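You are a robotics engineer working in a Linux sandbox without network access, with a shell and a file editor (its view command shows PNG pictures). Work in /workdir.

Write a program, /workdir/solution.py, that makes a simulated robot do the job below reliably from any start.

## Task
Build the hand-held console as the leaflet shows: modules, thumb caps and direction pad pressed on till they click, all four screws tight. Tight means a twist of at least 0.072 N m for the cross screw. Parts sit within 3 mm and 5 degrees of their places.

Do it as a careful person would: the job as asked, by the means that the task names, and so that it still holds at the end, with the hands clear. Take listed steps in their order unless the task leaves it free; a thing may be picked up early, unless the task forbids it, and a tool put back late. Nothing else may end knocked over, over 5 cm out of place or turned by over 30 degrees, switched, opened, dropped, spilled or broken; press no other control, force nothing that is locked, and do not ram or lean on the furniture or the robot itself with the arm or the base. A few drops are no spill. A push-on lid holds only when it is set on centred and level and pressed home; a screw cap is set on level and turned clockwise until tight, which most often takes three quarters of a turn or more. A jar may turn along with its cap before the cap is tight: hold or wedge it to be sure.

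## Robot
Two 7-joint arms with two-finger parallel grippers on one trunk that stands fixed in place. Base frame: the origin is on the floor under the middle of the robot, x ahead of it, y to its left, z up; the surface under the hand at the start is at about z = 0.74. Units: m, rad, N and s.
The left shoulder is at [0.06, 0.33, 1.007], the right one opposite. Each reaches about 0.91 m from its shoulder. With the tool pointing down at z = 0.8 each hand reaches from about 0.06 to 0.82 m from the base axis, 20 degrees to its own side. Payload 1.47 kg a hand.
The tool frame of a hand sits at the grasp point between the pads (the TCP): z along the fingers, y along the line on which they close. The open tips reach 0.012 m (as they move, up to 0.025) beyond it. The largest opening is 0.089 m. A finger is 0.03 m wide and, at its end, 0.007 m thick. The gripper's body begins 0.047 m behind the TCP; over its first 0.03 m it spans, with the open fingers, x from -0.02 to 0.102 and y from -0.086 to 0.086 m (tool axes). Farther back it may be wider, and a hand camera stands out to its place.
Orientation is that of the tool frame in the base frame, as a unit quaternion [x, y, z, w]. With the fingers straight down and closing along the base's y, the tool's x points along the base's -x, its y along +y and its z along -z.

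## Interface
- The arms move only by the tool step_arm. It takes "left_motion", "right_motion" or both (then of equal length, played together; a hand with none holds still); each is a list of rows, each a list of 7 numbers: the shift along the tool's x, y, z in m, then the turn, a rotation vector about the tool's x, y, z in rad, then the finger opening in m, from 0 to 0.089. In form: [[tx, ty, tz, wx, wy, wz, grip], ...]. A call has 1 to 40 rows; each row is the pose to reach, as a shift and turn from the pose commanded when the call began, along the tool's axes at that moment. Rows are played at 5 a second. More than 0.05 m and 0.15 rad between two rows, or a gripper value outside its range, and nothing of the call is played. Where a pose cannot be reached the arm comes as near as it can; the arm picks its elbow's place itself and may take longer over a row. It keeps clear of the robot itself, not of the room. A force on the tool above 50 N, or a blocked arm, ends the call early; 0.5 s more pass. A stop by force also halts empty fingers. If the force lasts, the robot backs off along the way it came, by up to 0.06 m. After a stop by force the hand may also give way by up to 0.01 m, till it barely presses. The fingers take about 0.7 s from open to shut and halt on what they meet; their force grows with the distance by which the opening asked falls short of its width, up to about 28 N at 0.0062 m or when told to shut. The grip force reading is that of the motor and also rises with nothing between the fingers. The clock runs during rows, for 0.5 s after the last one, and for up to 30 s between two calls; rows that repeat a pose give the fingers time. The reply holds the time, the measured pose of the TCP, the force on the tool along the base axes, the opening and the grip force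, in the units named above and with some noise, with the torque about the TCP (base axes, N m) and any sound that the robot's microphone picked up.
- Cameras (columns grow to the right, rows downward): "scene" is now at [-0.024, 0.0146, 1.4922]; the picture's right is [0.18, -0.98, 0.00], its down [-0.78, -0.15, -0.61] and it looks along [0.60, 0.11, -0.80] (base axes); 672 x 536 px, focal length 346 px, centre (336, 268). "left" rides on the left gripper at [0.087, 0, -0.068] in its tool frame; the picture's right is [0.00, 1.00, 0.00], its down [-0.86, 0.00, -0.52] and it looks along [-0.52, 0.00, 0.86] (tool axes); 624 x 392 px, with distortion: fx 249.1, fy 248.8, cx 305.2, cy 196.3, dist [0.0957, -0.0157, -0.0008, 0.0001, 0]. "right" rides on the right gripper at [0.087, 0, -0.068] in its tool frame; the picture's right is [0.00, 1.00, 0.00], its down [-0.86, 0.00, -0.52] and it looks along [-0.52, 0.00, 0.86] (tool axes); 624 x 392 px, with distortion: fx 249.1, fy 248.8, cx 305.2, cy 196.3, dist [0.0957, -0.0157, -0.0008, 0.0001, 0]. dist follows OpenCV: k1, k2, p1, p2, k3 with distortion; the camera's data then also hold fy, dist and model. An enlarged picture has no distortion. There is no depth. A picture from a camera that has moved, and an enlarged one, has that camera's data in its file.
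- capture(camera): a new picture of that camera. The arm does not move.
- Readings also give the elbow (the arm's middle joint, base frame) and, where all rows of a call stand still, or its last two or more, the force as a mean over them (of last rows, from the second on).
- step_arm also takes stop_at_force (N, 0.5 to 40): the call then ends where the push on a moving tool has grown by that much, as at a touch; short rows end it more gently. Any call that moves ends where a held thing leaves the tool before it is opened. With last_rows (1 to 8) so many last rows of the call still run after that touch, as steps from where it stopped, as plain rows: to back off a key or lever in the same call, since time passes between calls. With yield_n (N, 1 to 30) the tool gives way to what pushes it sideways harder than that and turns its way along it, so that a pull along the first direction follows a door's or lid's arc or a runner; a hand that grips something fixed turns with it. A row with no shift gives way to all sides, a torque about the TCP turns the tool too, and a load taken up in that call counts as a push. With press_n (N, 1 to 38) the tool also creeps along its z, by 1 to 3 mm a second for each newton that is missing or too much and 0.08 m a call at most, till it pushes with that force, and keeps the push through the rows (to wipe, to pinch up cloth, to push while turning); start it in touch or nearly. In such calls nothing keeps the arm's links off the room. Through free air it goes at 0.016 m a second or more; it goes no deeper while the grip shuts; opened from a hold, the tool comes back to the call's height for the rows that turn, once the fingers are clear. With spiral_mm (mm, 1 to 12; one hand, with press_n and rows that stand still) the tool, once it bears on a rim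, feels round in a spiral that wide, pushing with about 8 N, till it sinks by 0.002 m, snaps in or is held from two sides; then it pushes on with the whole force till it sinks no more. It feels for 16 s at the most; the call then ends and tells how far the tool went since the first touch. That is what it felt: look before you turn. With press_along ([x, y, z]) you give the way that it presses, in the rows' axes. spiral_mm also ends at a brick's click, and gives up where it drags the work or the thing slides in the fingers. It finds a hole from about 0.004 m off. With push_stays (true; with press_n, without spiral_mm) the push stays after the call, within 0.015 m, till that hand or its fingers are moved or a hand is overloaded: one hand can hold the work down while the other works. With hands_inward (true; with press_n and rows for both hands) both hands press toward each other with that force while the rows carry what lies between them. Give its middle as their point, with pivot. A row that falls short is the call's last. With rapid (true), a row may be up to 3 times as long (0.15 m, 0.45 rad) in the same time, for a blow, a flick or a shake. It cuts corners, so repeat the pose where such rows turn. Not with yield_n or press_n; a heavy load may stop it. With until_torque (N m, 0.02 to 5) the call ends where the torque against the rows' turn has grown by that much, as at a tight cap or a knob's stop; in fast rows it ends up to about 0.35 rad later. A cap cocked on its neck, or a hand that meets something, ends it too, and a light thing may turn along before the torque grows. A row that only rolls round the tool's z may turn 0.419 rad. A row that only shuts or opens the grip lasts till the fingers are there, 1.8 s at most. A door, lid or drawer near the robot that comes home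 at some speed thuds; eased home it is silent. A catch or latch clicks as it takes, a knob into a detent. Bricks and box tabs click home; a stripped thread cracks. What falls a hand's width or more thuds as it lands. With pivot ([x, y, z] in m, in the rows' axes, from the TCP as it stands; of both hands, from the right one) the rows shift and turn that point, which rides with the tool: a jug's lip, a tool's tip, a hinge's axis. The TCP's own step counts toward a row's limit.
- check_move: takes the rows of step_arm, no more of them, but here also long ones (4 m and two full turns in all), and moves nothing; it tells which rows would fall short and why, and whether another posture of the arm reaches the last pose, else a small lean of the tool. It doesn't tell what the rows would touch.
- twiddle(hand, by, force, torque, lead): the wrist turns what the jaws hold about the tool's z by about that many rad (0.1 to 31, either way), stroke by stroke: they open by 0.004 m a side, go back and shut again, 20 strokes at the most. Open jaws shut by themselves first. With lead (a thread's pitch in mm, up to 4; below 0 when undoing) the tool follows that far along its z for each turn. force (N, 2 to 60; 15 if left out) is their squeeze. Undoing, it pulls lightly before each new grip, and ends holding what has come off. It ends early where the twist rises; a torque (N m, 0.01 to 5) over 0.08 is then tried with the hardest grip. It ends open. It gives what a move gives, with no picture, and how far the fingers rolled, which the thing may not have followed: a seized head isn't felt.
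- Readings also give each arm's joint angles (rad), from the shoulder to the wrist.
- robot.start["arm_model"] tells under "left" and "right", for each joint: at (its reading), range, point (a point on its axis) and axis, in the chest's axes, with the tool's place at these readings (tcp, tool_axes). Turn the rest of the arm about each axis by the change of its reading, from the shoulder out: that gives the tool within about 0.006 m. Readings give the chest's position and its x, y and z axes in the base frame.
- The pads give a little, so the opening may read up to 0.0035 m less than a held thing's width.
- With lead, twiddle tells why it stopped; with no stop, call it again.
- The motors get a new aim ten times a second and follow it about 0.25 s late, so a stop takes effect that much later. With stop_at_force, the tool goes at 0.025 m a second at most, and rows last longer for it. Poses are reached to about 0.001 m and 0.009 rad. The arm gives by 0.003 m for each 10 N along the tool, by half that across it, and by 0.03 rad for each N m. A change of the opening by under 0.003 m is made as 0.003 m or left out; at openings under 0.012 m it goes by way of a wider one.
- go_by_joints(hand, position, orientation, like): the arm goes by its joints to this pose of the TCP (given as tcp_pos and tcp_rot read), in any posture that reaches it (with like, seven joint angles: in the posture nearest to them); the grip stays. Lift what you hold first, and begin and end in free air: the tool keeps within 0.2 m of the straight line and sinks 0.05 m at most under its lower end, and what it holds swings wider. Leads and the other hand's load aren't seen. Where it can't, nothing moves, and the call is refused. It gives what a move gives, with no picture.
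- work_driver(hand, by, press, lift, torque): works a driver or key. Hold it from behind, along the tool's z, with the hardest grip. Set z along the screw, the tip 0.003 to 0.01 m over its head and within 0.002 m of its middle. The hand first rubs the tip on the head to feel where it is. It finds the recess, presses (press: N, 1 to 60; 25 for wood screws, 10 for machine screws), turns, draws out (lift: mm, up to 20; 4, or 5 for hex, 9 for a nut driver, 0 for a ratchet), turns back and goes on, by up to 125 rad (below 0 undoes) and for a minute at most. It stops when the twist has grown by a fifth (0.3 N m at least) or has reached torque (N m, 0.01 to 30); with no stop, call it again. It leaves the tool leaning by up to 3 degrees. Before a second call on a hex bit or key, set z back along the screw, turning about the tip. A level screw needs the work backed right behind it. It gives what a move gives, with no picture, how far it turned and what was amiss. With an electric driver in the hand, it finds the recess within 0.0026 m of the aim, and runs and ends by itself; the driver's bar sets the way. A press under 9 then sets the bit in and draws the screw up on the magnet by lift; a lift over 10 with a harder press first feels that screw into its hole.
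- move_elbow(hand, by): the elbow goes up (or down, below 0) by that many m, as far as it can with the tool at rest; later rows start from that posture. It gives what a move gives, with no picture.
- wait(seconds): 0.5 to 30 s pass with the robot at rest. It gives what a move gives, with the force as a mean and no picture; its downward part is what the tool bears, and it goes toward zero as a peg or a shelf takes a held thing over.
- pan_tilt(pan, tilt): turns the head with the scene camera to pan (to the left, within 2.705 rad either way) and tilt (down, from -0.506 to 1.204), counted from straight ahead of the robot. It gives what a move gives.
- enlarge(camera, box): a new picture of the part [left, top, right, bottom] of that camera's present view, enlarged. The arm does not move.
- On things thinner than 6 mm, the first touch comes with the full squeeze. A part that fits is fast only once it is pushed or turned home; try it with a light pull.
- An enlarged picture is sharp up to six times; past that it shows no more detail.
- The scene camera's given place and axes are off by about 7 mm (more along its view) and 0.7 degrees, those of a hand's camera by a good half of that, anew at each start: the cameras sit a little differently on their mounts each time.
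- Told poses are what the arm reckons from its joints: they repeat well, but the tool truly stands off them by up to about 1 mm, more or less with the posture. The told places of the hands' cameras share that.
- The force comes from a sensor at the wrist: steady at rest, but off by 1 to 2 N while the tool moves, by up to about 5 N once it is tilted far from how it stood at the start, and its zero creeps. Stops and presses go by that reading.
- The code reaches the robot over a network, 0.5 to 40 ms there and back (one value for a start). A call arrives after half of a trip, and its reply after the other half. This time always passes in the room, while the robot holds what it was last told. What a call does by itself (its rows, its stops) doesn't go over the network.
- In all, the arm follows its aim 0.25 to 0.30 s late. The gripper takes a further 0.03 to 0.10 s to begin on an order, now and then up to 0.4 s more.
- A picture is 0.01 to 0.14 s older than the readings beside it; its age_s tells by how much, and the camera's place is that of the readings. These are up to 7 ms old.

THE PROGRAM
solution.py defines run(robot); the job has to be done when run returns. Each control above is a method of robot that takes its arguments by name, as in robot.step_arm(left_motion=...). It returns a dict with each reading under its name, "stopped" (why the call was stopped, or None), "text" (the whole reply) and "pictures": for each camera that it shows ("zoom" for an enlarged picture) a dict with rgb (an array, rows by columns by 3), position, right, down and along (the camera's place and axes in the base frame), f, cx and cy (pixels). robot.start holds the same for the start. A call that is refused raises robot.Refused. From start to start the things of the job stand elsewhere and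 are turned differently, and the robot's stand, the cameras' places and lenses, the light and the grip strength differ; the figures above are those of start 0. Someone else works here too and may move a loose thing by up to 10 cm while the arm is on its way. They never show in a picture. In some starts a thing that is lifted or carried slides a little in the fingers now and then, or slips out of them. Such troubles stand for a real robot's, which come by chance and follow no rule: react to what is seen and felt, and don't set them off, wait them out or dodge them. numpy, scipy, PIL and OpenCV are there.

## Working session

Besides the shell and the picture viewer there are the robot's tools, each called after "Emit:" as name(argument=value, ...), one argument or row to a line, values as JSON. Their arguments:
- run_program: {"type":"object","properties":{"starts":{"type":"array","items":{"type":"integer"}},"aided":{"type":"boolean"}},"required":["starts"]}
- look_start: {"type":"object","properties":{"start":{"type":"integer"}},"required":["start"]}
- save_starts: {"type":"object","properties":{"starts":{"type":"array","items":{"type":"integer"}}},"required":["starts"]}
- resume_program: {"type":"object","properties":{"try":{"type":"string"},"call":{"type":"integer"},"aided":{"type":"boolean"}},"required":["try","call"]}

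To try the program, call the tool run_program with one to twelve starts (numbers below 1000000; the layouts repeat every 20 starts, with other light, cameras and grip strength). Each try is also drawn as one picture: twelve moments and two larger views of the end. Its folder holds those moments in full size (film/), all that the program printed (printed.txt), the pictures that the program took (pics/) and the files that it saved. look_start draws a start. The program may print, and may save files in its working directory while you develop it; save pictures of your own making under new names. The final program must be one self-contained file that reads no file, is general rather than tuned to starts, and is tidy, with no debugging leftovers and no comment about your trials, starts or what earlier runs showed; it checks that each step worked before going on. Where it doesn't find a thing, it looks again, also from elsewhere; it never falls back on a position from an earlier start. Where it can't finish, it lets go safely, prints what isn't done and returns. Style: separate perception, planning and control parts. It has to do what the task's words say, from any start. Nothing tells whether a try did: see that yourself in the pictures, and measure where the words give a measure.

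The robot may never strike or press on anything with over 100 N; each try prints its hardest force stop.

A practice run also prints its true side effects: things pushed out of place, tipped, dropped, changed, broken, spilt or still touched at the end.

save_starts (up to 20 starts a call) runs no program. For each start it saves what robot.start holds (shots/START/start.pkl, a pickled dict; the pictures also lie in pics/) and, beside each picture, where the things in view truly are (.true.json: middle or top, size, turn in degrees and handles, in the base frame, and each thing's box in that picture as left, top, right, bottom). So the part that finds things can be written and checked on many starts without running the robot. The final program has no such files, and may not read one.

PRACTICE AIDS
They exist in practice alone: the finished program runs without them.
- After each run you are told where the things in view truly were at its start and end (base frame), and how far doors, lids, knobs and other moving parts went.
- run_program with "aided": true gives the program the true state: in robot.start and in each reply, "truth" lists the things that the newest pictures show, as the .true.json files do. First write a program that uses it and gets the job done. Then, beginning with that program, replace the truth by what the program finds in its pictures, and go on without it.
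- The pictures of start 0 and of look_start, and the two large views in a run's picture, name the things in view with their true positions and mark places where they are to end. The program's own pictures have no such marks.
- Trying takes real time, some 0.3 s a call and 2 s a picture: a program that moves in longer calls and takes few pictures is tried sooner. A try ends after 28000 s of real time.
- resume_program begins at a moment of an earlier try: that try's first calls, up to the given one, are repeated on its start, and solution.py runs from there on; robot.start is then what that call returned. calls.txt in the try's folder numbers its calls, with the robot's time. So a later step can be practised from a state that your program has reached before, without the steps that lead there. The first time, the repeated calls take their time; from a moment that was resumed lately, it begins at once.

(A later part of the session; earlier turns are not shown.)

```bash
cd /workdir; cat src/d_survey.py
```

```text
# ======================================================================== perception: finding things

BENCH_LOW, BENCH_HIGH = (0.18, -0.56), (0.98, 0.74)
STEEL_CLARITY = 0.7
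LEVEL, TILTED, ASKEW = 0.01, 0.06, 0.25
STEEL_BACKED = (SPEAKER, BATTERY, SCREW)
BANDS = {BATTERY: -26 * MM, LYING_DRIVER: 12 * MM}


def tinted(colours, tint):
    """Which colours, given as shares of the bench's colour, go with a part's tint."""
    red, green, blue = np.moveaxis(colours, -1, 0)
    brightest, dimmest = colours.max(axis=-1), colours.min(axis=-1)
    grey = brightest < 1.22 * dimmest
    return {
        "pale": grey & (blue < 0.985 * green) & (green > 0.8),
        "green": (green > 1.18 * red) & (green > 1.08 * blue),
        "teal": (green > 1.18 * red) & (blue > 1.18 * red) & (green > 0.9 * blue),
        "blue": (blue > 1.2 * red) & (blue > 1.12 * green),
        "red": (red > 1.3 * green) & (green < 1.16 * blue),
        "orange": (red > 1.2 * green) & (green > 1.08 * blue),
        "yellow": (red > 1.25 * blue) & (green > 1.2 * blue) & (red < 1.25 * green),
        "dark": (brightest < 1.3 * dimmest) & (green < 0.86),
        "metal": grey,
    }[tint]


def tint_share(shape, pose, views, bench_colours):
    """The share of the part's top, or of its coloured band, that shows the colour expected of it."""
    steps = np.linspace(-0.42, 0.42, 9)
    spots = np.array([(x, y, 0) for x in steps for y in steps]) * shape.size
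    if shape in BANDS:
        spots[:, 0] = BANDS[shape] + 0.005 * spots[:, 0] / shape.size[0]
    x, y, hx, hy, _, top, is_round = shape.solids.T
    away = np.abs(spots[:, None, :2] - np.c_[x, y])
    over = np.where(is_round > 0, np.linalg.norm(away, axis=2) < 0.9 * hx, (away < np.c_[hx, hy]).all(axis=2))
    spots[:, 2] = (over * top).max(axis=1)
    shares, tint = [], "metal" if shape in STEEL_BACKED and pose[2, 2] < 0.2 else shape.tint
    for view, bench in zip(views, bench_colours):
        pixels = view.project(apply(pose, spots[over.any(axis=1)]))[0]
        pixels = pixels[view.inside(pixels) & ~view.masked(pixels)]
        if len(pixels):
            shares.append(tinted(view.sample(pixels[:, None])[:, 0] / bench, tint))
    return float(np.concatenate(shares).mean()) if shares else 0.0


def enclosed(mask):
    """The mask with its holes filled."""
    outlines, _ = cv2.findContours(mask.astype(np.uint8), cv2.RETR_EXTERNAL, cv2.CHAIN_APPROX_SIMPLE)
    return cv2.drawContours(np.zeros(mask.shape, np.uint8), outlines, -1, 1, cv2.FILLED) > 0


def bench_colour(view):
    """The commonest colour among the plain, nearly grey parts of a picture."""
    pixels = view.image[::6, ::6].reshape(-1, 3)
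    grey = pixels[(pixels.max(axis=1) < 1.25 * pixels.min(axis=1)) & (pixels[:, 1] > 0.75 * np.median(pixels[:, 1]))]
    return np.median(grey if len(grey) else pixels, axis=0)


def steel_look(pose, views):
    """How well a lying screw at this pose shows a head with facets, and a shank that stands out from the bench."""
    plan = Plan(views, pose[:2, 3] - 0.018, pose[:2, 3] + 0.018, pose[2, 3] + 4 * MM, 0.2 * MM)
    x, y, _ = apply(inverse(pose), plan.points[plan.valid]).T / MM
    grey = plan.image[plan.valid].mean(axis=1)
    head, shank = grey[(np.abs(x) < 1.4) & (np.abs(y) < 3.5)], grey[(np.abs(x + 5.5) < 2.5) & (np.abs(y) < 2)]
    if not (head.size and shank.size):
        return 0.0
    bench = np.median(grey)
    return float(min(1.0, head.std() / (0.11 * bench)) * min(1.0, np.abs(shank - bench).mean() / (0.09 * bench)))


def rate(shape, result, views):
    """How much a fit looks like the part, from 0 to 1."""
    colour = tint_share(shape, result.pose, views, [bench_colour(view) for view in views])
    look = steel_look(result.pose, views) if shape is LYING_SCREW else 1.0
    return result.quality * look * float(np.clip(0.3 + colour / 0.5, 0, 1))


def convincing(shape, rating):
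    return rating > (0.65 if shape.body is SCREW else 0.55)


def yaws_for(shape, step):
    if shape.period == 0:
        return np.zeros(1)
    return np.linspace(0, shape.period, int(np.ceil(shape.period * shape.radius / (1.5 * step))), endpoint=False)


def leaning_of(shape):
    """How far from level the part may have been laid out."""
    return ASKEW if shape is BOARD else LEVEL


def near_level(shape, pose):
    return tilt_of(pose) < (0.4 if shape is BOARD else TILTED)


def recognise(shape, views, low, high, bases, step):
    """Fits of the part with its middle between two corners, each with its rating, the best first."""
    if shape is LYING_SCREW:
        rated = [entry for base in bases for entry in recognise_screw(views, low, high, base)]
    else:
        tilts = [np.eye(4)] + [shift(z=-0.004) @ turn_x(side * 0.28) for side in (-1, 1) if shape is BOARD]
        places = [entry for base in bases for entry in search(shape, views, low, high, base, step, yaws_for(shape, step))]
        fits = [settle_fit(shape, place @ tilt, views, 2 * step, leaning_of(shape))
                for _, place in sorted(places, key=lambda entry: -entry[0])[:12] for tilt in tilts]
        rated = [(rate(shape, result, views), result) for result in fits]
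    return sorted(rated, key=lambda entry: -entry[0])


def spots(plan, allowed, count):
    """Places of a screw's size that are full of detail and plain all round, each with a mark, the best first."""
    detail = np.linalg.norm(plan.image - cv2.GaussianBlur(plan.image, (0, 0), 0.5 * MM / plan.step + 1.1), axis=2)
    busy = np.clip((detail - 3 * np.median(detail[plan.valid])) / 6, 0, 1)
    inner, smooth = (cv2.GaussianBlur(busy, (0, 0), spread * MM / plan.step) for spread in (2.5, 1.5))
    radius = 10 * MM / plan.step + 1.7
    ring = [np.roll(smooth, np.round(radius * np.array([np.sin(a), np.cos(a)])).astype(int), (0, 1))
            for a in np.arange(20) * np.pi / 10]
    in_sight = cv2.distanceTransform(np.pad(plan.valid, 1).astype(np.uint8), cv2.DIST_L2, 3)[1:-1, 1:-1] > radius + 1
    mark = (inner - 0.6 * np.sort(ring, axis=0)[-2] - np.mean(ring, axis=0)) * allowed * in_sight
    peaks = (mark == cv2.dilate(mark, np.ones((int(0.012 / plan.step),) * 2, np.uint8))) & (mark > 0.1)
    return [(float(mark[peaks][k]), plan.points[peaks][k]) for k in np.argsort(-mark[peaks])[:count]]


def recognise_screw(views, low, high, base):
    """Rated fits of a screw. Steel has the bench's colour, so it is first picked out as a small busy spot."""
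    plan = Plan(views, low - 0.014, high + 0.014, base + 4 * MM, 0.3 * MM)
    rated = []
    for mark, point in spots(plan, True, 2) if plan.valid.any() else []:
        starts = search(LYING_SCREW, views, point[:2] - 4.5 * MM, point[:2] + 4.5 * MM, base, 0.2 * MM,
                        np.arange(48) * np.pi / 24, 4)
        fits = [settle_fit(LYING_SCREW, start, views, 0.5 * MM) for _, start in starts]
        rated += [(rate(LYING_SCREW, result, views) * min(1.0, mark / 0.35) ** 2, result) for result in fits]
    return rated


def alike(shape, a, b):
    """Whether two poses of a part are much the same."""
    turn = a[:3, 2] @ b[:3, 2] if shape.period == 0 else (np.trace(a[:3, :3].T @ b[:3, :3]) - 1) / 2
    return turn > 0.94 and np.linalg.norm(apply(a, shape.middle) - apply(b, shape.middle)) < 0.35 * shape.radius


def look_alikes(shape, pose):
    """The turns about its own z at which the part's outline is nearly the same."""
    count = 1 if shape.period < 6 else 4 if shape is PROCESSOR else 2
    return [pose @ turn_z(2 * np.pi * k / count) for k in range(count)]


def recognise_tumbled(shape, looks, low, high, layers, admits, blockers):
    """Rated fits, the best first, of a part that may lie any way up in a pose that the scene `admits`.

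    Its lowest point is in one of the layers, each a floor and a height over it.
    """
    def ranked(starts):
        fits = [settle_fit(shape, start, views, 0.75 * step, ASKEW, blockers) for start in starts]
        return [(rate(shape, result, views) * min(1.0, 2 * result.weakest / (result.quality + 1e-6)), result)
                for result in fits if admits(shape, result.pose, 2 * MM)]

    def best_first(rated):
        return sorted(rated, key=lambda entry: -entry[0] * np.sqrt(entry[1].support))
    views, small = sum(looks, []), shape.radius < 0.04
    step = shape.radius / (14 if small else 30)
    rated = []
    for floor, height in layers:
        places = Plan(views, low, high, floor + height / 3, step)
        if shape not in STEEL_BACKED and shape not in BANDS:
            tint = tinted(places.image / np.median([bench_colour(view) for view in views], axis=0), shape.tint)
            places.valid &= cv2.blur(tint.astype(np.float32), (int(shape.radius / step),) * 2) > 0.15
        starts = []
        for pose in search_tumbled(shape, looks, places, floor, height, np.pi if small else 0.55) if places.valid.any() else []:
            if len(starts) < 24 and not any(alike(shape, pose, start) for start in starts) and admits(shape, pose, 3 * step):
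                starts.append(pose)
        rated += ranked(starts)
    sides = [np.eye(4)] + [shift(*shape.middle) @ turn_x(np.pi) @ shift(*-shape.middle)] * small
    rated += ranked(twin for _, result in best_first(rated)[:3] for side in sides
                    for twin in look_alikes(shape, result.pose @ side))
    rocks = [shift(*shape.middle) @ turn(angle) @ shift(*-shape.middle) for turn in (turn_x, turn_y) for angle in (-0.2, 0.2)]
    return best_first(rated + ranked(result.pose @ rock for _, result in best_first(rated)[:2 * small] for rock in rocks))


def settle_fit(shape, pose, views, doubt, leaning=LEVEL, blockers=()):
    """Fits a part that lies about `doubt` from the given pose."""
    rise = 0.006 if leaning > 0.05 else 0.0012
    swing = 1e-4 if shape.period == 0 else 2 * doubt / shape.radius
    spread = [2 * doubt, 2 * doubt, rise, leaning, leaning, swing]
    pixel = min(np.linalg.norm(view.eye - pose[:3, 3]) / view.focal for view in views)
    last = max(0.4 * MM, 1.5 * pixel)
    reaches = np.geomspace(max(doubt, last) * (2 if leaning > 0.05 else 1), last, 6 if leaning > 0.05 else 4)
    if not isinstance(shape, Lying):
        return fit(shape, pose, views, spread, reaches, blockers)
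    spread = [rise, 2 * doubt, 2 * doubt, min(swing, 0.2), leaning, 1e-4]
    result = max((fit(shape.body, pose @ shift(x * MM, y * MM) @ shape.own, views, spread, reaches, blockers)
                  for x, y in ((0, 0), (0.5, 0), (-0.5, 0), (0, 0.5), (0, -0.5))), key=lambda r: r.quality)
    if leaning > 0.05 or tilt_of(pose) > TILTED:
        result.pose = result.pose @ inverse(shape.own)
    else:
        middle, axis = result.pose[:3, 3], result.pose[:3, 2]
        result.pose = flat(middle[0], middle[1], middle[2] - shape.own[2, 3], np.arctan2(axis[1], axis[0]))
    result.quality /= STEEL_CLARITY if shape is LYING_SCREW else 1
    return result


def track(shape, pose, views, doubt, blockers=(), rises=(0.0,)):
    """Fits a level part whose place is known to within `doubt` and whose turn is about known."""
    step = max(0.4 * MM, doubt / 12)
    swing = 0 if shape.period == 0 else min(0.3, doubt / shape.radius)
    yaws = yaw_of(pose) + np.linspace(-swing, swing, 2 * int(swing * shape.radius / (2 * step)) + 1)
    found = [entry for rise in rises
             for entry in search(shape, views, pose[:2, 3] - doubt, pose[:2, 3] + doubt, pose[2, 3] + rise, step, yaws, 2)]
    starts = [pose] + [start for _, start in sorted(found, key=lambda entry: -entry[0])[:3]]
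    fits = [settle_fit(shape, start, views, 2 * step, blockers=blockers) for start in starts]
    return max(fits, key=lambda result: result.quality)


def best_turn(shape, pose, views, wide, doubt):
    """The best fit among the turns at which the part looks nearly the same, with its rating.

    Colours are judged in the `wide` views, which also show the bench.
    """
    fits = [settle_fit(shape, turned, views, reach, leaning_of(shape))
            for turned in look_alikes(shape, pose) for reach in {doubt, max(doubt, 1.3 * MM)}]
    return max(((rate(shape, result, wide), result) for result in fits), key=lambda entry: entry[0])


def held_fit(shape, hold, tool, views):
    """Fits a part that is held about as `hold` says; it may have slid or swung between the pads.

    A screw is too small to show how far off it is, so it is taken to lie as deep in the fingers as before.
    A module shows that by its width, and has to be known best.
    """
    def best_of(held, moves, depth, lean, reach):
        spread = [0.002, 0.002, depth, lean, lean, 1e-4 if shape.period == 0 else 0.05]
        reaches = [r * MM for r in (4, 2.5, 1.5, 0.8, 0.5, 0.3) if r <= reach]
        return max((fit(shape, tool @ move @ held, views, spread, reaches) for move in moves), key=lambda r: r.quality)
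    shape, own = shape.body, shape.own
    large = shape in (BACK, BOARD, SCREEN, FRONT)
    enough, gain, depth, reach = (0.85, 0.02, 3 * MM, 4) if large else (0.72, 0.08, 1.5 * MM, 2.5)
    pads = shift(z=0.02)
    nudges = [shift(x * MM, y * MM) for x, y in ((0, 0), (1.2, 0), (-1.2, 0), (0, 0.8), (0, -0.8))]
    swings = [turn_y(pitch) for pitch in (0, 0.1, -0.1)]
    swings += [turn(angle) for turn in (turn_x, turn_y) for angle in (0.045, -0.045) if large]
    slides = [shift(x * MM, 0, z * MM) @ pads @ swing @ inverse(pads)
              for x in (0, 3, -3, 6, -6) for z in (0, 3) for swing in swings]
    held = hold @ own
    best = best_of(held, nudges, 0.4 * MM, 0.03, 2.5)
    while best.quality < enough:
        result = best_of(held, slides, depth, 0.06, reach)
        if result.quality < best.quality + gain:
            break
        best, held = result, inverse(tool) @ result.pose
    sight = unit(best.pose[:3, 3] - views[0].eye)
    if shape in (AMPLIFIER, PROCESSOR):
        farther = [shift(*distance * MM * sight @ tool[:3, :3]) for distance in (0, 2.5, 5)]
        result = best_of(inverse(tool) @ best.pose, farther, 2 * MM, 0.03, 1.5)
        best = result if result.quality > best.quality - 0.025 else best
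    if shape is SCREW:
        best.pose[:3, 3] -= sight * (tool[:3, 2] @ (best.pose - tool @ hold @ own)[:3, 3]) / (tool[:3, 2] @ sight)
    best.pose = best.pose @ inverse(own)
    return best


def seated_fit(shape, seat, views, blockers, slack):
    """Fits a part that ought to be in its seat, or up to `slack` over it; a screw may stand a little askew there."""
    leaning, swing = 0.08 if shape is SCREW else 0.03, 1e-4 if shape.period == 0 else 0.05
    starts = ([shift(z=z) for z in np.arange(0, slack, 1.5 * MM)]
              + [shift(x * MM, y * MM) for x, y in ((1.5, 0), (-1.5, 0), (0, 1.5), (0, -1.5))])
    return max((fit(shape, seat @ start, views, [0.003, 0.003, 0.001, leaning, leaning, swing],
                    np.array([2, 1.2, 0.7, 0.4]) * MM, blockers) for start in starts), key=lambda result: result.quality)


def tip_contrast(pose, views):
    """How much darker the screwdriver's black tip looks than the steel behind it, from -1 to 1."""
    contrasts = []
    for view in views:
        facing = spun(pose, view.eye - pose[:3, 3])
        pixels = view.project(apply(facing, np.array([[(2.8 * np.cos(a), 2.8 * np.sin(a), z) for a in (-0.7, 0, 0.7)]
                                                      for z in (-93, -90.5, -85, -81)]) * MM))[0]
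        if view.inside(pixels).all():
            black, steel = view.sample(pixels).max(axis=2).reshape(2, -1).mean(axis=1)
            contrasts.append((steel - black) / (steel + black))
    return float(np.mean(contrasts)) if contrasts else 0.0


def blade_fit(pose, views, doubt, swinging):
    """Fits the screwdriver by its blade, seen from behind. It is either shifted, or swung about its handle."""
    pivot = shift(z=0.07)
    play = doubt + 1.5 * MM
    spread = [play, play, 0.3 * MM] + [play / 0.17 if swinging else 0.002] * 2 + [1e-4]
    starts = [pose @ (pivot @ turn_y(-x / 0.17) @ turn_x(y / 0.17) @ inverse(pivot) if swinging else shift(x, y))
              for x in np.arange(-doubt, doubt + 1e-6, 1.5 * MM) for y in (0, -2.5 * MM, 2.5 * MM)]
    fits = [fit(BLADE, start, views, spread, np.array([1.5, 1, 0.6, 0.4]) * MM) for start in starts]
    tip = shift(z=DRIVER_TIP)
    return max(fits, key=lambda result: result.quality + 2 * tip_contrast(result.pose, views)
               - 20 * np.linalg.norm((result.pose @ tip - pose @ tip)[:3, 3]))


def bounds(shape, pose, margin):
    """The corners of a box round the part."""
    signs = np.array(list(itertools.product((-0.5, 0.5), (-0.5, 0.5), (0, 1))))
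    return apply(pose, signs * (shape.size + [2 * margin, 2 * margin, 0]))


def square_round(pose, reach):
    return pose[:3, 3] + reach * np.array([(1, 1, 0), (1, -1, 0), (-1, 1, 0), (-1, -1, 0)])


class Clutter:
    """What lies round a part, from close pictures: sharp edges and colours that are not its own."""

    def __init__(self, views, shape, pose, height):
        reach = shape.radius + 0.03
        self.plan = plan = Plan(views, pose[:2, 3] - reach, pose[:2, 3] + reach, height + 0.004, 0.5 * MM)
        detail = np.linalg.norm(plan.image - cv2.GaussianBlur(plan.image, (0, 0), 1.5), axis=2)
        colours = plan.image / np.median([bench_colour(view) for view in views], axis=0)
        seen = cv2.erode(plan.valid.astype(np.uint8), disc(9)) > 0
        busy = (detail > max(5.0, 4.5 * np.median(detail[seen]))) | (colours.max(axis=2) > 1.3 * colours.min(axis=2))
        busy &= seen & ~plan.covered_by(shape, pose, 2.5 * MM)
        self.busy = cv2.morphologyEx(busy.astype(np.uint8), cv2.MORPH_CLOSE, disc(9))

    def share(self, points):
        return float(self.busy[self.plan.cells(points)].mean())


class Found:
    """A loose part where it was seen, with what lies round it."""

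    def __init__(self, shape, pose, clutter=None):
        self.shape, self.pose, self.clutter = shape, pose, clutter


class Survey:
    """The bench from above: where it is bare, where the leaflet stands and where parts may lie."""

    def __init__(self, views, height, low=BENCH_LOW, high=BENCH_HIGH, step=1.2 * MM):
        self.views, self.height = views, height
        self.plan = plan = Plan(views, low, high, height + 0.004, step)
        xx, yy, _ = plan.tensor()
        edge = np.sqrt(xx + yy)
        colours = plan.image / np.median([bench_colour(view) for view in views], axis=0)
        odd = (colours.max(axis=2) > 1.2 * colours.min(axis=2)) | (colours[..., 1] < 0.66)
        busy = (edge > max(3.2, 5 * np.median(edge[plan.valid]))) | odd | ~plan.valid
        busy = cv2.morphologyEx(busy.astype(np.uint8), cv2.MORPH_CLOSE, disc(0.009 / step))
        _, labels, stats, _ = cv2.connectedComponentsWithStats(1 - busy, connectivity=4)
        self.bare = labels == 1 + np.argmax(stats[1:, cv2.CC_STAT_AREA]) if len(stats) > 1 else labels < 0
        self.colours = colours
        self.spare = self.room()

    def leaflet(self):
        found = search(LEAFLET, self.views, (0.68, -0.25), (0.96, 0.4), self.height, 2 * MM,
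                       np.radians(np.arange(-4, 4.1, 0.5)), 1)
        return found[0][1] if found and found[0][0] > 0.25 else None

    def front_edge(self):
        middle = np.abs(self.plan.points[:, 0, 1]) < 0.2
        return float(self.plan.points[0, np.argmax(self.bare[middle].mean(axis=0) > 0.5), 0])

    def covered_by(self, shape, pose, margin):
        return self.plan.covered_by(shape, pose, margin)

    def apartness(self, shape, pose):
        """The share of bare bench in a band round the part."""
        band = self.covered_by(shape, pose, 11 * MM) & ~self.covered_by(shape, pose, 6 * MM)
        return float(self.bare[band].mean()) if band.any() else 0.0

    def room(self, without=(), with_parts=(), margin=6 * MM):
        """For each cell the distance to the nearest thing, leaving some parts out and adding others."""
        bare = self.bare.copy()
        for shape, pose in without:
            bare |= self.covered_by(shape, pose, margin)
        for shape, pose in with_parts:
            bare &= ~self.covered_by(shape, pose, 0)
        return cv2.distanceTransform(bare.astype(np.uint8), cv2.DIST_L2, 5) * self.plan.step

    def newcomers(self, shape, room):
        """Places where something of about the part's size lies on what was bare bench, by an earlier map of the room."""
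        fresh = (~self.bare & self.plan.valid & (room > 4 * MM)).astype(np.uint8)
        _, _, stats, middles = cv2.connectedComponentsWithStats(cv2.morphologyEx(fresh, cv2.MORPH_OPEN, disc(5)))
        misfit = np.abs(np.log(stats[1:, cv2.CC_STAT_AREA] * self.plan.step ** 2 / np.prod(shape.size[:2])))
        return [flat(*(self.plan.low + self.plan.step * middles[1 + k]), self.height, 0)
                for k in np.argsort(misfit) if misfit[k] < 1.8]

    def windows(self, shape, allowed):
        """Boxes in which the part's middle may lie."""
        step = self.plan.step
        narrow = shape.size[:2].min()
        filled = cv2.erode((~self.bare & self.plan.valid).astype(np.uint8), disc(0.55 * narrow / step)) > 0
        tint = (tinted(self.colours, shape.tint) & ~self.bare).astype(np.float32)
        around = int(2 * shape.radius * (1 if shape in BANDS else 0.5) / step) | 1
        share = cv2.blur(tint, (around, around))
        likely = filled & allowed & (share > (0.02 if shape in BANDS else 0.12))
        if shape is SCREEN:
            likely &= ~enclosed(tinted(self.colours, FRONT.tint))
        if shape is LYING_DRIVER:
            likely = allowed & (cv2.morphologyEx(tint, cv2.MORPH_OPEN, disc(0.013 / step)) > 0)
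        _, _, stats, _ = cv2.connectedComponentsWithStats(likely.astype(np.uint8))
        boxes = [(self.plan.low + step * (s[:2] - 5), self.plan.low + step * (s[:2] + s[2:4] + 5)) for s in stats[1:]]
        return [b for b in boxes if np.prod(b[1] - b[0]) < max(0.012, 12 * shape.size[0] * shape.size[1])]

    def specks(self, allowed):
        """Small grey spots full of edges, as a screw is, the likeliest first."""
        step = self.plan.step
        coloured = (self.colours.max(axis=2) > 1.25 * self.colours.min(axis=2)) & self.plan.valid
        dark = cv2.blur(self.colours[..., 1], (7, 7)) < 0.74
        grey = cv2.dilate((coloured | dark).astype(np.uint8), disc(0.009 / step)) == 0
        return [(mark, flat(*point[:2], self.height, 0)) for mark, point in spots(self.plan, allowed & grey, 8)]

    def candidates(self, shape, allowed):
        """Poses at which the part seems to lie, each with its rating, the best first."""
        if shape is LYING_SCREW:
            return self.specks(allowed)
        step = float(np.clip(shape.radius / 45, 0.8 * MM, 2.5 * MM))
        rated = []
        for low, high in self.windows(shape, allowed):
            views = [view for view in self.views if view.inside(view.project(
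                np.array([(x, y, self.height) for x in np.linspace(low[0], high[0], 3) + [-shape.radius, 0, shape.radius]
                          for y in np.linspace(low[1], high[1], 3) + [-shape.radius, 0, shape.radius]]))[0]).any()]
            if views:
                rated += recognise(shape, views, low, high, self.height + shape.rests, step)
        kept = []
        for rating, result in sorted(rated, key=lambda entry: -entry[0]):
            if rating > 0.25 and all(apart(result.pose, pose) > 0.4 * shape.size[:2].min() for _, pose in kept):
                kept.append((rating * min(1.0, 0.55 + 0.6 * self.apartness(shape, result.pose)), result.pose))
        return sorted(kept, key=lambda entry: -entry[0])
```

```bash
cd /workdir; cat src/f_control.py
```

```text
# ======================================================================== control

STROKE, MOST_STROKES = 1.5 * np.pi, 12
RUNNING_FORCE, DRIVING_FORCE = 3.5, 7
SNUG_TORQUE, PROOF_TORQUE = 0.06, 0.12


class Setback(Exception):
    """Something did not go as planned; the step may be tried again."""


class Slip(Setback):
    """A part has left the fingers at about this pose."""

    def __init__(self, shape, pose):
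        super().__init__(f"the {shape.name} slipped out of the fingers")
        self.shape, self.pose = shape, pose


class Undone(Exception):
    """A part that had been fitted is no longer in its seat."""

    def __init__(self, step):
        super().__init__(f"the {step.shape.name} is no longer in its place")
        self.step = step


class Camera:
    """Takes enlarged pictures of the place that matters."""

    def __init__(self, robot, name, picture):
        self.robot, self.name = robot, name
        self.focal = float(picture["f"])
        self.centre = np.array([picture["cx"], picture["cy"]])
        self.size = np.array(picture["rgb"].shape[1::-1], float)

    def boxes(self, pose, points, pixel, most):
        """At most so many boxes that cover the points, as near to the wanted pixel size as that allows."""
        local = apply(inverse(pose), points)
        local = local[local[:, 2] > 0.03]
        if not len(local):
            return []
        spots = local[:, :2] / local[:, 2:] * self.focal + self.centre
        low, high = (np.clip(corner, 0, self.size) for corner in (spots.min(axis=0), spots.max(axis=0)))
        zoom = np.clip(np.median(local[:, 2]) / (self.focal * pixel), 1, 6)
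        while True:
            side = self.size / zoom
            counts = np.maximum(np.ceil((high - low - 0.05 * side) / (0.95 * side)), 1).astype(int)
            if counts.prod() <= most or zoom == 1:
                break
            zoom = max(1, zoom * 0.95)
        starts = [np.clip(np.linspace(a, b - s, n) if n > 1 else [(a + b - s) / 2], 0, limit - s)
                  for a, b, s, n, limit in zip(low, high, side, counts, self.size)]
        return [[float(v) for v in (x, y, x + side[0], y + side[1])] for y in starts[1] for x in starts[0]]

    def pictures(self, pose, points, pixel, most):
        return [self.robot.enlarge(camera=self.name, box=box)["pictures"]["zoom"]
                for box in self.boxes(pose, points, pixel, most)]


class Hand:
    """One arm with its gripper and camera. Its pose is reckoned in the same frame as its pictures."""

    def __init__(self, robot, side, room):
        start = robot.start
        self.robot, self.side, self.room = robot, side, room
        self.arm = Kinematics(start["arm_model"][side], frame(np.array(start["chest axes"]).T, start["chest position"]))
        self.camera = Camera(robot, side, start["pictures"][side])
        self.mount, self.calibrated = np.eye(4), False
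        self.bias = np.eye(4)
        self.bench = BENCH
        self.parked = False
        self.load = None
        self.snaps = 0
        self.note(start)
        self.opening = self.width
        self.centre, self.moves = self.reading, 1

    def note(self, reply):
        def reading(name):
            return reply[f"{self.side}_{name}"]
        self.reading = frame(Rotation.from_quat(reading("tcp_rot")).as_matrix(), reading("tcp_pos"))
        self.joints = np.array(reading("joint angles"))
        self.force, self.moment = np.array(reading("force")), np.array(reading("moment"))
        self.width = float(reading("grip_width"))
        self.stopped, self.text = reply.get("stopped"), reply.get("text", "")
        self.snaps += any("snap" in line for line in self.text.splitlines() if line.startswith("heard"))

    def follow(self, expected):
        """Keeps track of where the arm aims. Each move ends a little beside that, by chance, so readings are averaged."""
        miss = untwist(inverse(expected) @ self.reading)
        astray = self.stopped or np.linalg.norm(miss[:3]) > 1.5 * MM or np.linalg.norm(miss[3:]) > 0.02
        self.moves = 1 if astray else min(self.moves + 1, 5)
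        self.centre = expected @ twist(miss / self.moves)

    def unbiased(self, told):
        return frame(self.bias[:3, :3] @ told[:3, :3], told[:3, 3] + self.bias[:3, 3])

    @property
    def pose(self):
        return self.unbiased(self.reading)

    @property
    def aim(self):
        return self.unbiased(self.centre)

    def photograph(self, points, pixel=0.15 * MM, most=1):
        pictures = self.camera.pictures(self.pose @ CAMERA @ self.mount, points, pixel, most)
        views = [View(picture, self.mount) for picture in pictures]
        if not views:
            raise Setback("the place is out of the camera's sight")
        tool = views[0].told @ inverse(CAMERA)
        self.bias = frame(tool[:3, :3] @ self.reading[:3, :3].T, tool[:3, 3] - self.reading[:3, 3])
        for view in views:
            view.covers = [(gripper_solids(self.width), tool)]
        return views

    def photograph_beyond(self, points, pixel=0.15 * MM):
        """Pictures of what lies beyond the held part, and may be partly hidden by it."""
        views = self.photograph(points, pixel, 3)
        if self.load is not None:
            for view in views:
                view.covers.append((self.load.shape.solids, self.pose @ self.load.hold))
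        return views

    def outline(self):
        """Points on the gripper and on what it holds, in the tool frame."""
        points = np.r_[BODY, finger_points(max(self.opening, self.width))]
        return points if self.load is None else np.r_[points, apply(self.load.hold, corners_of(self.load.shape))]

    def lowest_point(self):
        """The height of the finger tips, once the hand has come to rest."""
        self.rest()
        return apply(self.pose, finger_points(self.width))[:, 2].min()

    def check_load(self):
        load = self.load
        if load is not None and (self.width < max(load.width - 3.5 * MM, load.width / 2) or "left the" in (self.stopped or "")):
            self.load = None
            raise Slip(load.shape, self.pose @ load.hold)

    def play(self, steps, openings=None, **options):
        """Plays rows, each a shift and turn from the present aim."""
        openings = openings or [self.opening] * len(steps)
        rows = [[*map(float, step), float(opening)] for step, opening in zip(steps, openings)]
        self.parked = False
        self.note(self.robot.step_arm(**{f"{self.side}_motion": rows}, **options))
        if set(options) - {"stop_at_force"}:
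            self.centre, self.moves = self.reading, 1
        elif np.any(steps):
            self.follow(self.centre @ twist(steps[-1]))
        self.check_load()

    def rest(self):
        """Stands still for a moment, which gives a steady force reading."""
        self.play([np.zeros(6)] * 2)
        return self.force

    def glide(self, target, pace=0.02, **options):
        """Goes straight to the target, by at most `pace` in a row. Tells whether it came there unstopped."""
        while True:
            way = untwist(inverse(self.aim) @ target)
            count = int(max(1, np.ceil(np.linalg.norm(way[:3]) / pace), np.ceil(np.linalg.norm(way[3:]) / 0.12)))
            self.play([way * (k + 1) / count for k in range(min(count, 40))], **options)
            if self.stopped or count <= 40:
                return not self.stopped

    def lift(self, height, pace=3 * MM, **options):
        return self.glide(shift(z=height) @ self.aim, pace, **options)

    def back_off(self, distance, pace):
        self.glide(self.aim @ shift(z=-distance), pace)

    def settle(self, target, points=((0, 0, 0.025),), tolerance=0.2 * MM):
        """Corrects the aim until the given points of the tool are over their places.

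        The arm does not answer to very small changes, so each correction is made as a little hop.
        """
        for _ in range(4):
            miss = apply(target, points) - apply(self.aim, points)
            if self.moves > 2 and np.linalg.norm(miss * [1, 1, 0.5], axis=1).max() < tolerance:
                break
            over = shift(z=2.6 * MM) @ target
            if np.linalg.norm(untwist(inverse(self.aim) @ over)[3:]) > 0.1:
                self.glide(over)
            self.play([untwist(inverse(self.aim) @ pose) for pose in (over, target)], stop_at_force=6)
            if self.stopped:
                raise Setback("the hand met something")

    def set_fingers(self, opening):
        self.opening = float(np.clip(opening, 0, WIDE_OPEN))
        self.play([np.zeros(6)] * 2)

    def close_on(self, width):
        """Closes by small steps, so that a light part is not flicked away, and then squeezes."""
        steps = np.arange(self.opening - 3.1 * MM, max(width, 12 * MM), -3.1 * MM)
        self.opening = max(0.0, width - 8 * MM)
        self.play([np.zeros(6)] * (len(steps) + 2), [*steps, self.opening, self.opening])

    def raised(self, pose):
        """The pose, lifted until the fingers and their load pass over everything on the bench."""
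        return shift(z=max(0.0, ABOVE_ALL - apply(pose, self.outline())[:, 2].min())) @ pose

    def rise(self):
        above = self.raised(self.aim)
        if above[2, 3] - self.pose[2, 3] > 0.004:
            self.glide(above, 0.015)

    def course(self, goal):
        """Postures that lead to the goal clear of the leaflet and of the things on the bench."""
        points, courses = self.outline(), []
        for back, up in ((0, 0), (0, 0.03), (0.05, 0), (0, 0.07), (0.1, 0), (0.06, 0.07), (0.16, 0.03), (0.12, 0.12)):
            stations = [shift(-back * (pose[0, 3] > 0.5), 0, up) @ pose
                        for pose in (self.pose, goal) if up or (back and pose[0, 3] > 0.5)]
            postures = [self.joints]
            for station in stations + [goal]:
                joints = self.arm.solve(station)
                postures += [] if joints is None else self.arm.route(postures[-1], joints)
            if joints is None:
                raise Setback("the arm does not reach there")
            swept = [apply(self.arm.forward(a + (b - a) * s)[0], points)
                     for a, b in zip(postures, postures[1:]) for s in np.linspace(0, 1, 9)]
            gaps, heights = [self.room.gap(at) for at in swept], [at[:, 2].min() for at in swept]
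            lack = max(min(0.02, gaps[0] - 0.002, gaps[-1] - 0.002) - min(gaps),
                       min(ABOVE_ALL, heights[0], heights[-1]) - 0.009 - min(heights))
            courses.append((lack, postures[1:]))
            if lack < 0:
                break
        return min(courses, key=lambda entry: entry[0])[1]

    def swing(self, goal):
        """Goes by the joints to a pose in free air."""
        postures = self.course(goal)
        self.parked = False
        for joints in postures:
            pose = goal if joints is postures[-1] else self.arm.forward(joints)[0]
            told = frame(self.bias[:3, :3].T @ pose[:3, :3], pose[:3, 3] - self.bias[:3, 3])
            try:
                self.note(self.robot.go_by_joints(hand=self.side, position=told[:3, 3].tolist(), like=joints.tolist(),
                                                  orientation=Rotation.from_matrix(told[:3, :3]).as_quat().tolist()))
                self.moves = 1
                self.follow(told)
            except self.robot.Refused:
                self.glide(pose, 0.03, stop_at_force=10)
                if np.linalg.norm(self.pose[:3, 3] - pose[:3, 3]) > 0.005:
                    self.arm.barred.append(goal)
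                    raise Setback("the arm finds no way there") from None
            self.check_load()
            if self.stopped:
                raise Setback(f"the arm was stopped ({self.stopped})")

    def travel(self, target):
        """Rises, crosses over to the target and comes down to it."""
        self.rise()
        above = self.raised(target)
        way = untwist(inverse(self.pose) @ above)
        if np.linalg.norm(way[:3]) < 0.13 and np.linalg.norm(way[3:]) < 0.4:
            self.glide(above, 0.03)
        else:
            self.swing(above)
            self.rest()
        if above[2, 3] - target[2, 3] > 1 * MM and not self.glide(target, 0.01, stop_at_force=5):
            raise Setback("the hand met something on its way down")

    def park(self):
        """Takes the arm out of the other's way and out of the head camera's sight."""
        if not self.parked:
            side = np.sign(self.arm.shoulder[1])
            place = (0.2, side * 0.68, 1.0) if self.load is None else (0.45, side * 0.56, BENCH + 0.1)
            self.travel(self.raised(flat(*place, side * 1.2) @ DOWN))
            self.parked = True

    def feel_down(self, distance, force=3.0, pace=0.6 * MM):
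        """Goes down slowly until it touches. Tells whether it did."""
        return not self.lift(-distance, pace, stop_at_force=force)

    def feel_in(self):
        """Feels round in a small spiral until what it holds sinks in, and pushes that on."""
        self.play([np.zeros(6)] * 7, press_n=14, spiral_mm=2.5)

    def tug(self, free):
        """Pulls lightly at what it holds, given the force that this gave in free air. Tells whether it was caught."""
        self.lift(2.2 * MM)
        pull = free[2] - min(self.force[2], self.rest()[2])
        print("tug", pull)
        if pull > 1.8:
            self.lift(-2.2 * MM, 0.6 * MM)
        return pull > 1.8

    def press(self, forces):
        """Pushes along the tool, harder each time until something snaps, and eases off. Tells whether it snapped."""
        snaps = self.snaps
        for force in forces:
            self.play([np.zeros(6)] * 7, press_n=force, yield_n=1)
            if self.snaps > snaps:
                break
        for lighter in (25, 15, 8, 3, 1):
            if lighter < force:
                self.play([np.zeros(6)] * 5, press_n=lighter, yield_n=1)
        return self.snaps > snaps

    def roll(self, tip, angle, back=0.0, **options):
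        """Draws back along the tool, and turns it about the line through the tip of what it holds."""
        count = int(np.ceil(abs(angle) / (0.36 if "rapid" in options else 0.14)))
        turns = np.r_[0, 0, 0, np.linspace(0, angle, count + 1)]
        self.play([np.r_[0, 0, -back, 0, 0, turn] for turn in turns], pivot=tip.tolist(), **options)

    def drive(self, tip, seated):
        """Turns the screw under the screwdriver's tip, stroke by stroke. Tells whether it has become tight.

        The press is light until the tip is near the height `seated`. It gives up where the screw stops sinking.
        """
        sense = np.sign(self.arm.forward(self.joints)[2][6] @ self.pose[:3, 2])
        self.roll(tip, -STROKE / 2 - sense * self.joints[6], rapid=True)
        idle, heights = self.moment, []
        for _ in range(MOST_STROKES):
            force = RUNNING_FORCE if heights and heights[-1] > 2.5 * MM else DRIVING_FORCE
            self.roll(tip, STROKE, press_n=force, until_torque=SNUG_TORQUE)
            if self.stopped:
                return "torque" in self.stopped and self.bears_twist(tip, idle)
            heights.append(apply(self.pose, tip)[2] - seated)
            stalled = len(heights) > 3 and heights[-1] > heights[-4] - 0.5 * MM
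            if stalled or not -3 * MM < heights[-1] < min(heights) + 1.2 * MM:
                break
            self.roll(tip, -STROKE, back=4.5 * MM + 0.6 * MM * force, rapid=True)
        return False

    def bears_twist(self, tip, idle):
        """Turns the pressed screwdriver on by little steps, giving way to what pushes its tip aside.

        Tells whether the screw holds against the proof torque, given the moment that the wrist read in free air.
        """
        relief, twists = np.zeros(3), [0.0]
        for _ in range(16):
            self.play([np.r_[relief, 0, 0, 0.04]] * 4, press_n=DRIVING_FORCE + 1, pivot=tip.tolist())
            twists.append((idle - self.moment) @ self.pose[:3, :3] @ unit(tip))
            if np.mean(twists[-2:]) > PROOF_TORQUE:
                print("twists", np.array(twists) * 1e3)
                return True
            relief = np.cross(UP, self.moment - idle) @ self.pose[:3, :3] * [4 * MM, 4 * MM, 0]
        return False

    def withdraw(self):
        """Draws straight back from what the fingers have let go of, and rises."""
        self.back_off(0.012, 3 * MM)
        self.rise()

    def let_go(self, opening):
        self.load = None
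        self.set_fingers(opening)


class Load:
    """A part between the fingers: its pose in the tool frame, the opening that it gives, and how it was taken."""

    def __init__(self, shape, hold, width, grip=None, source=None):
        self.shape, self.hold, self.width, self.grip, self.source = shape, hold, width, grip, source
```

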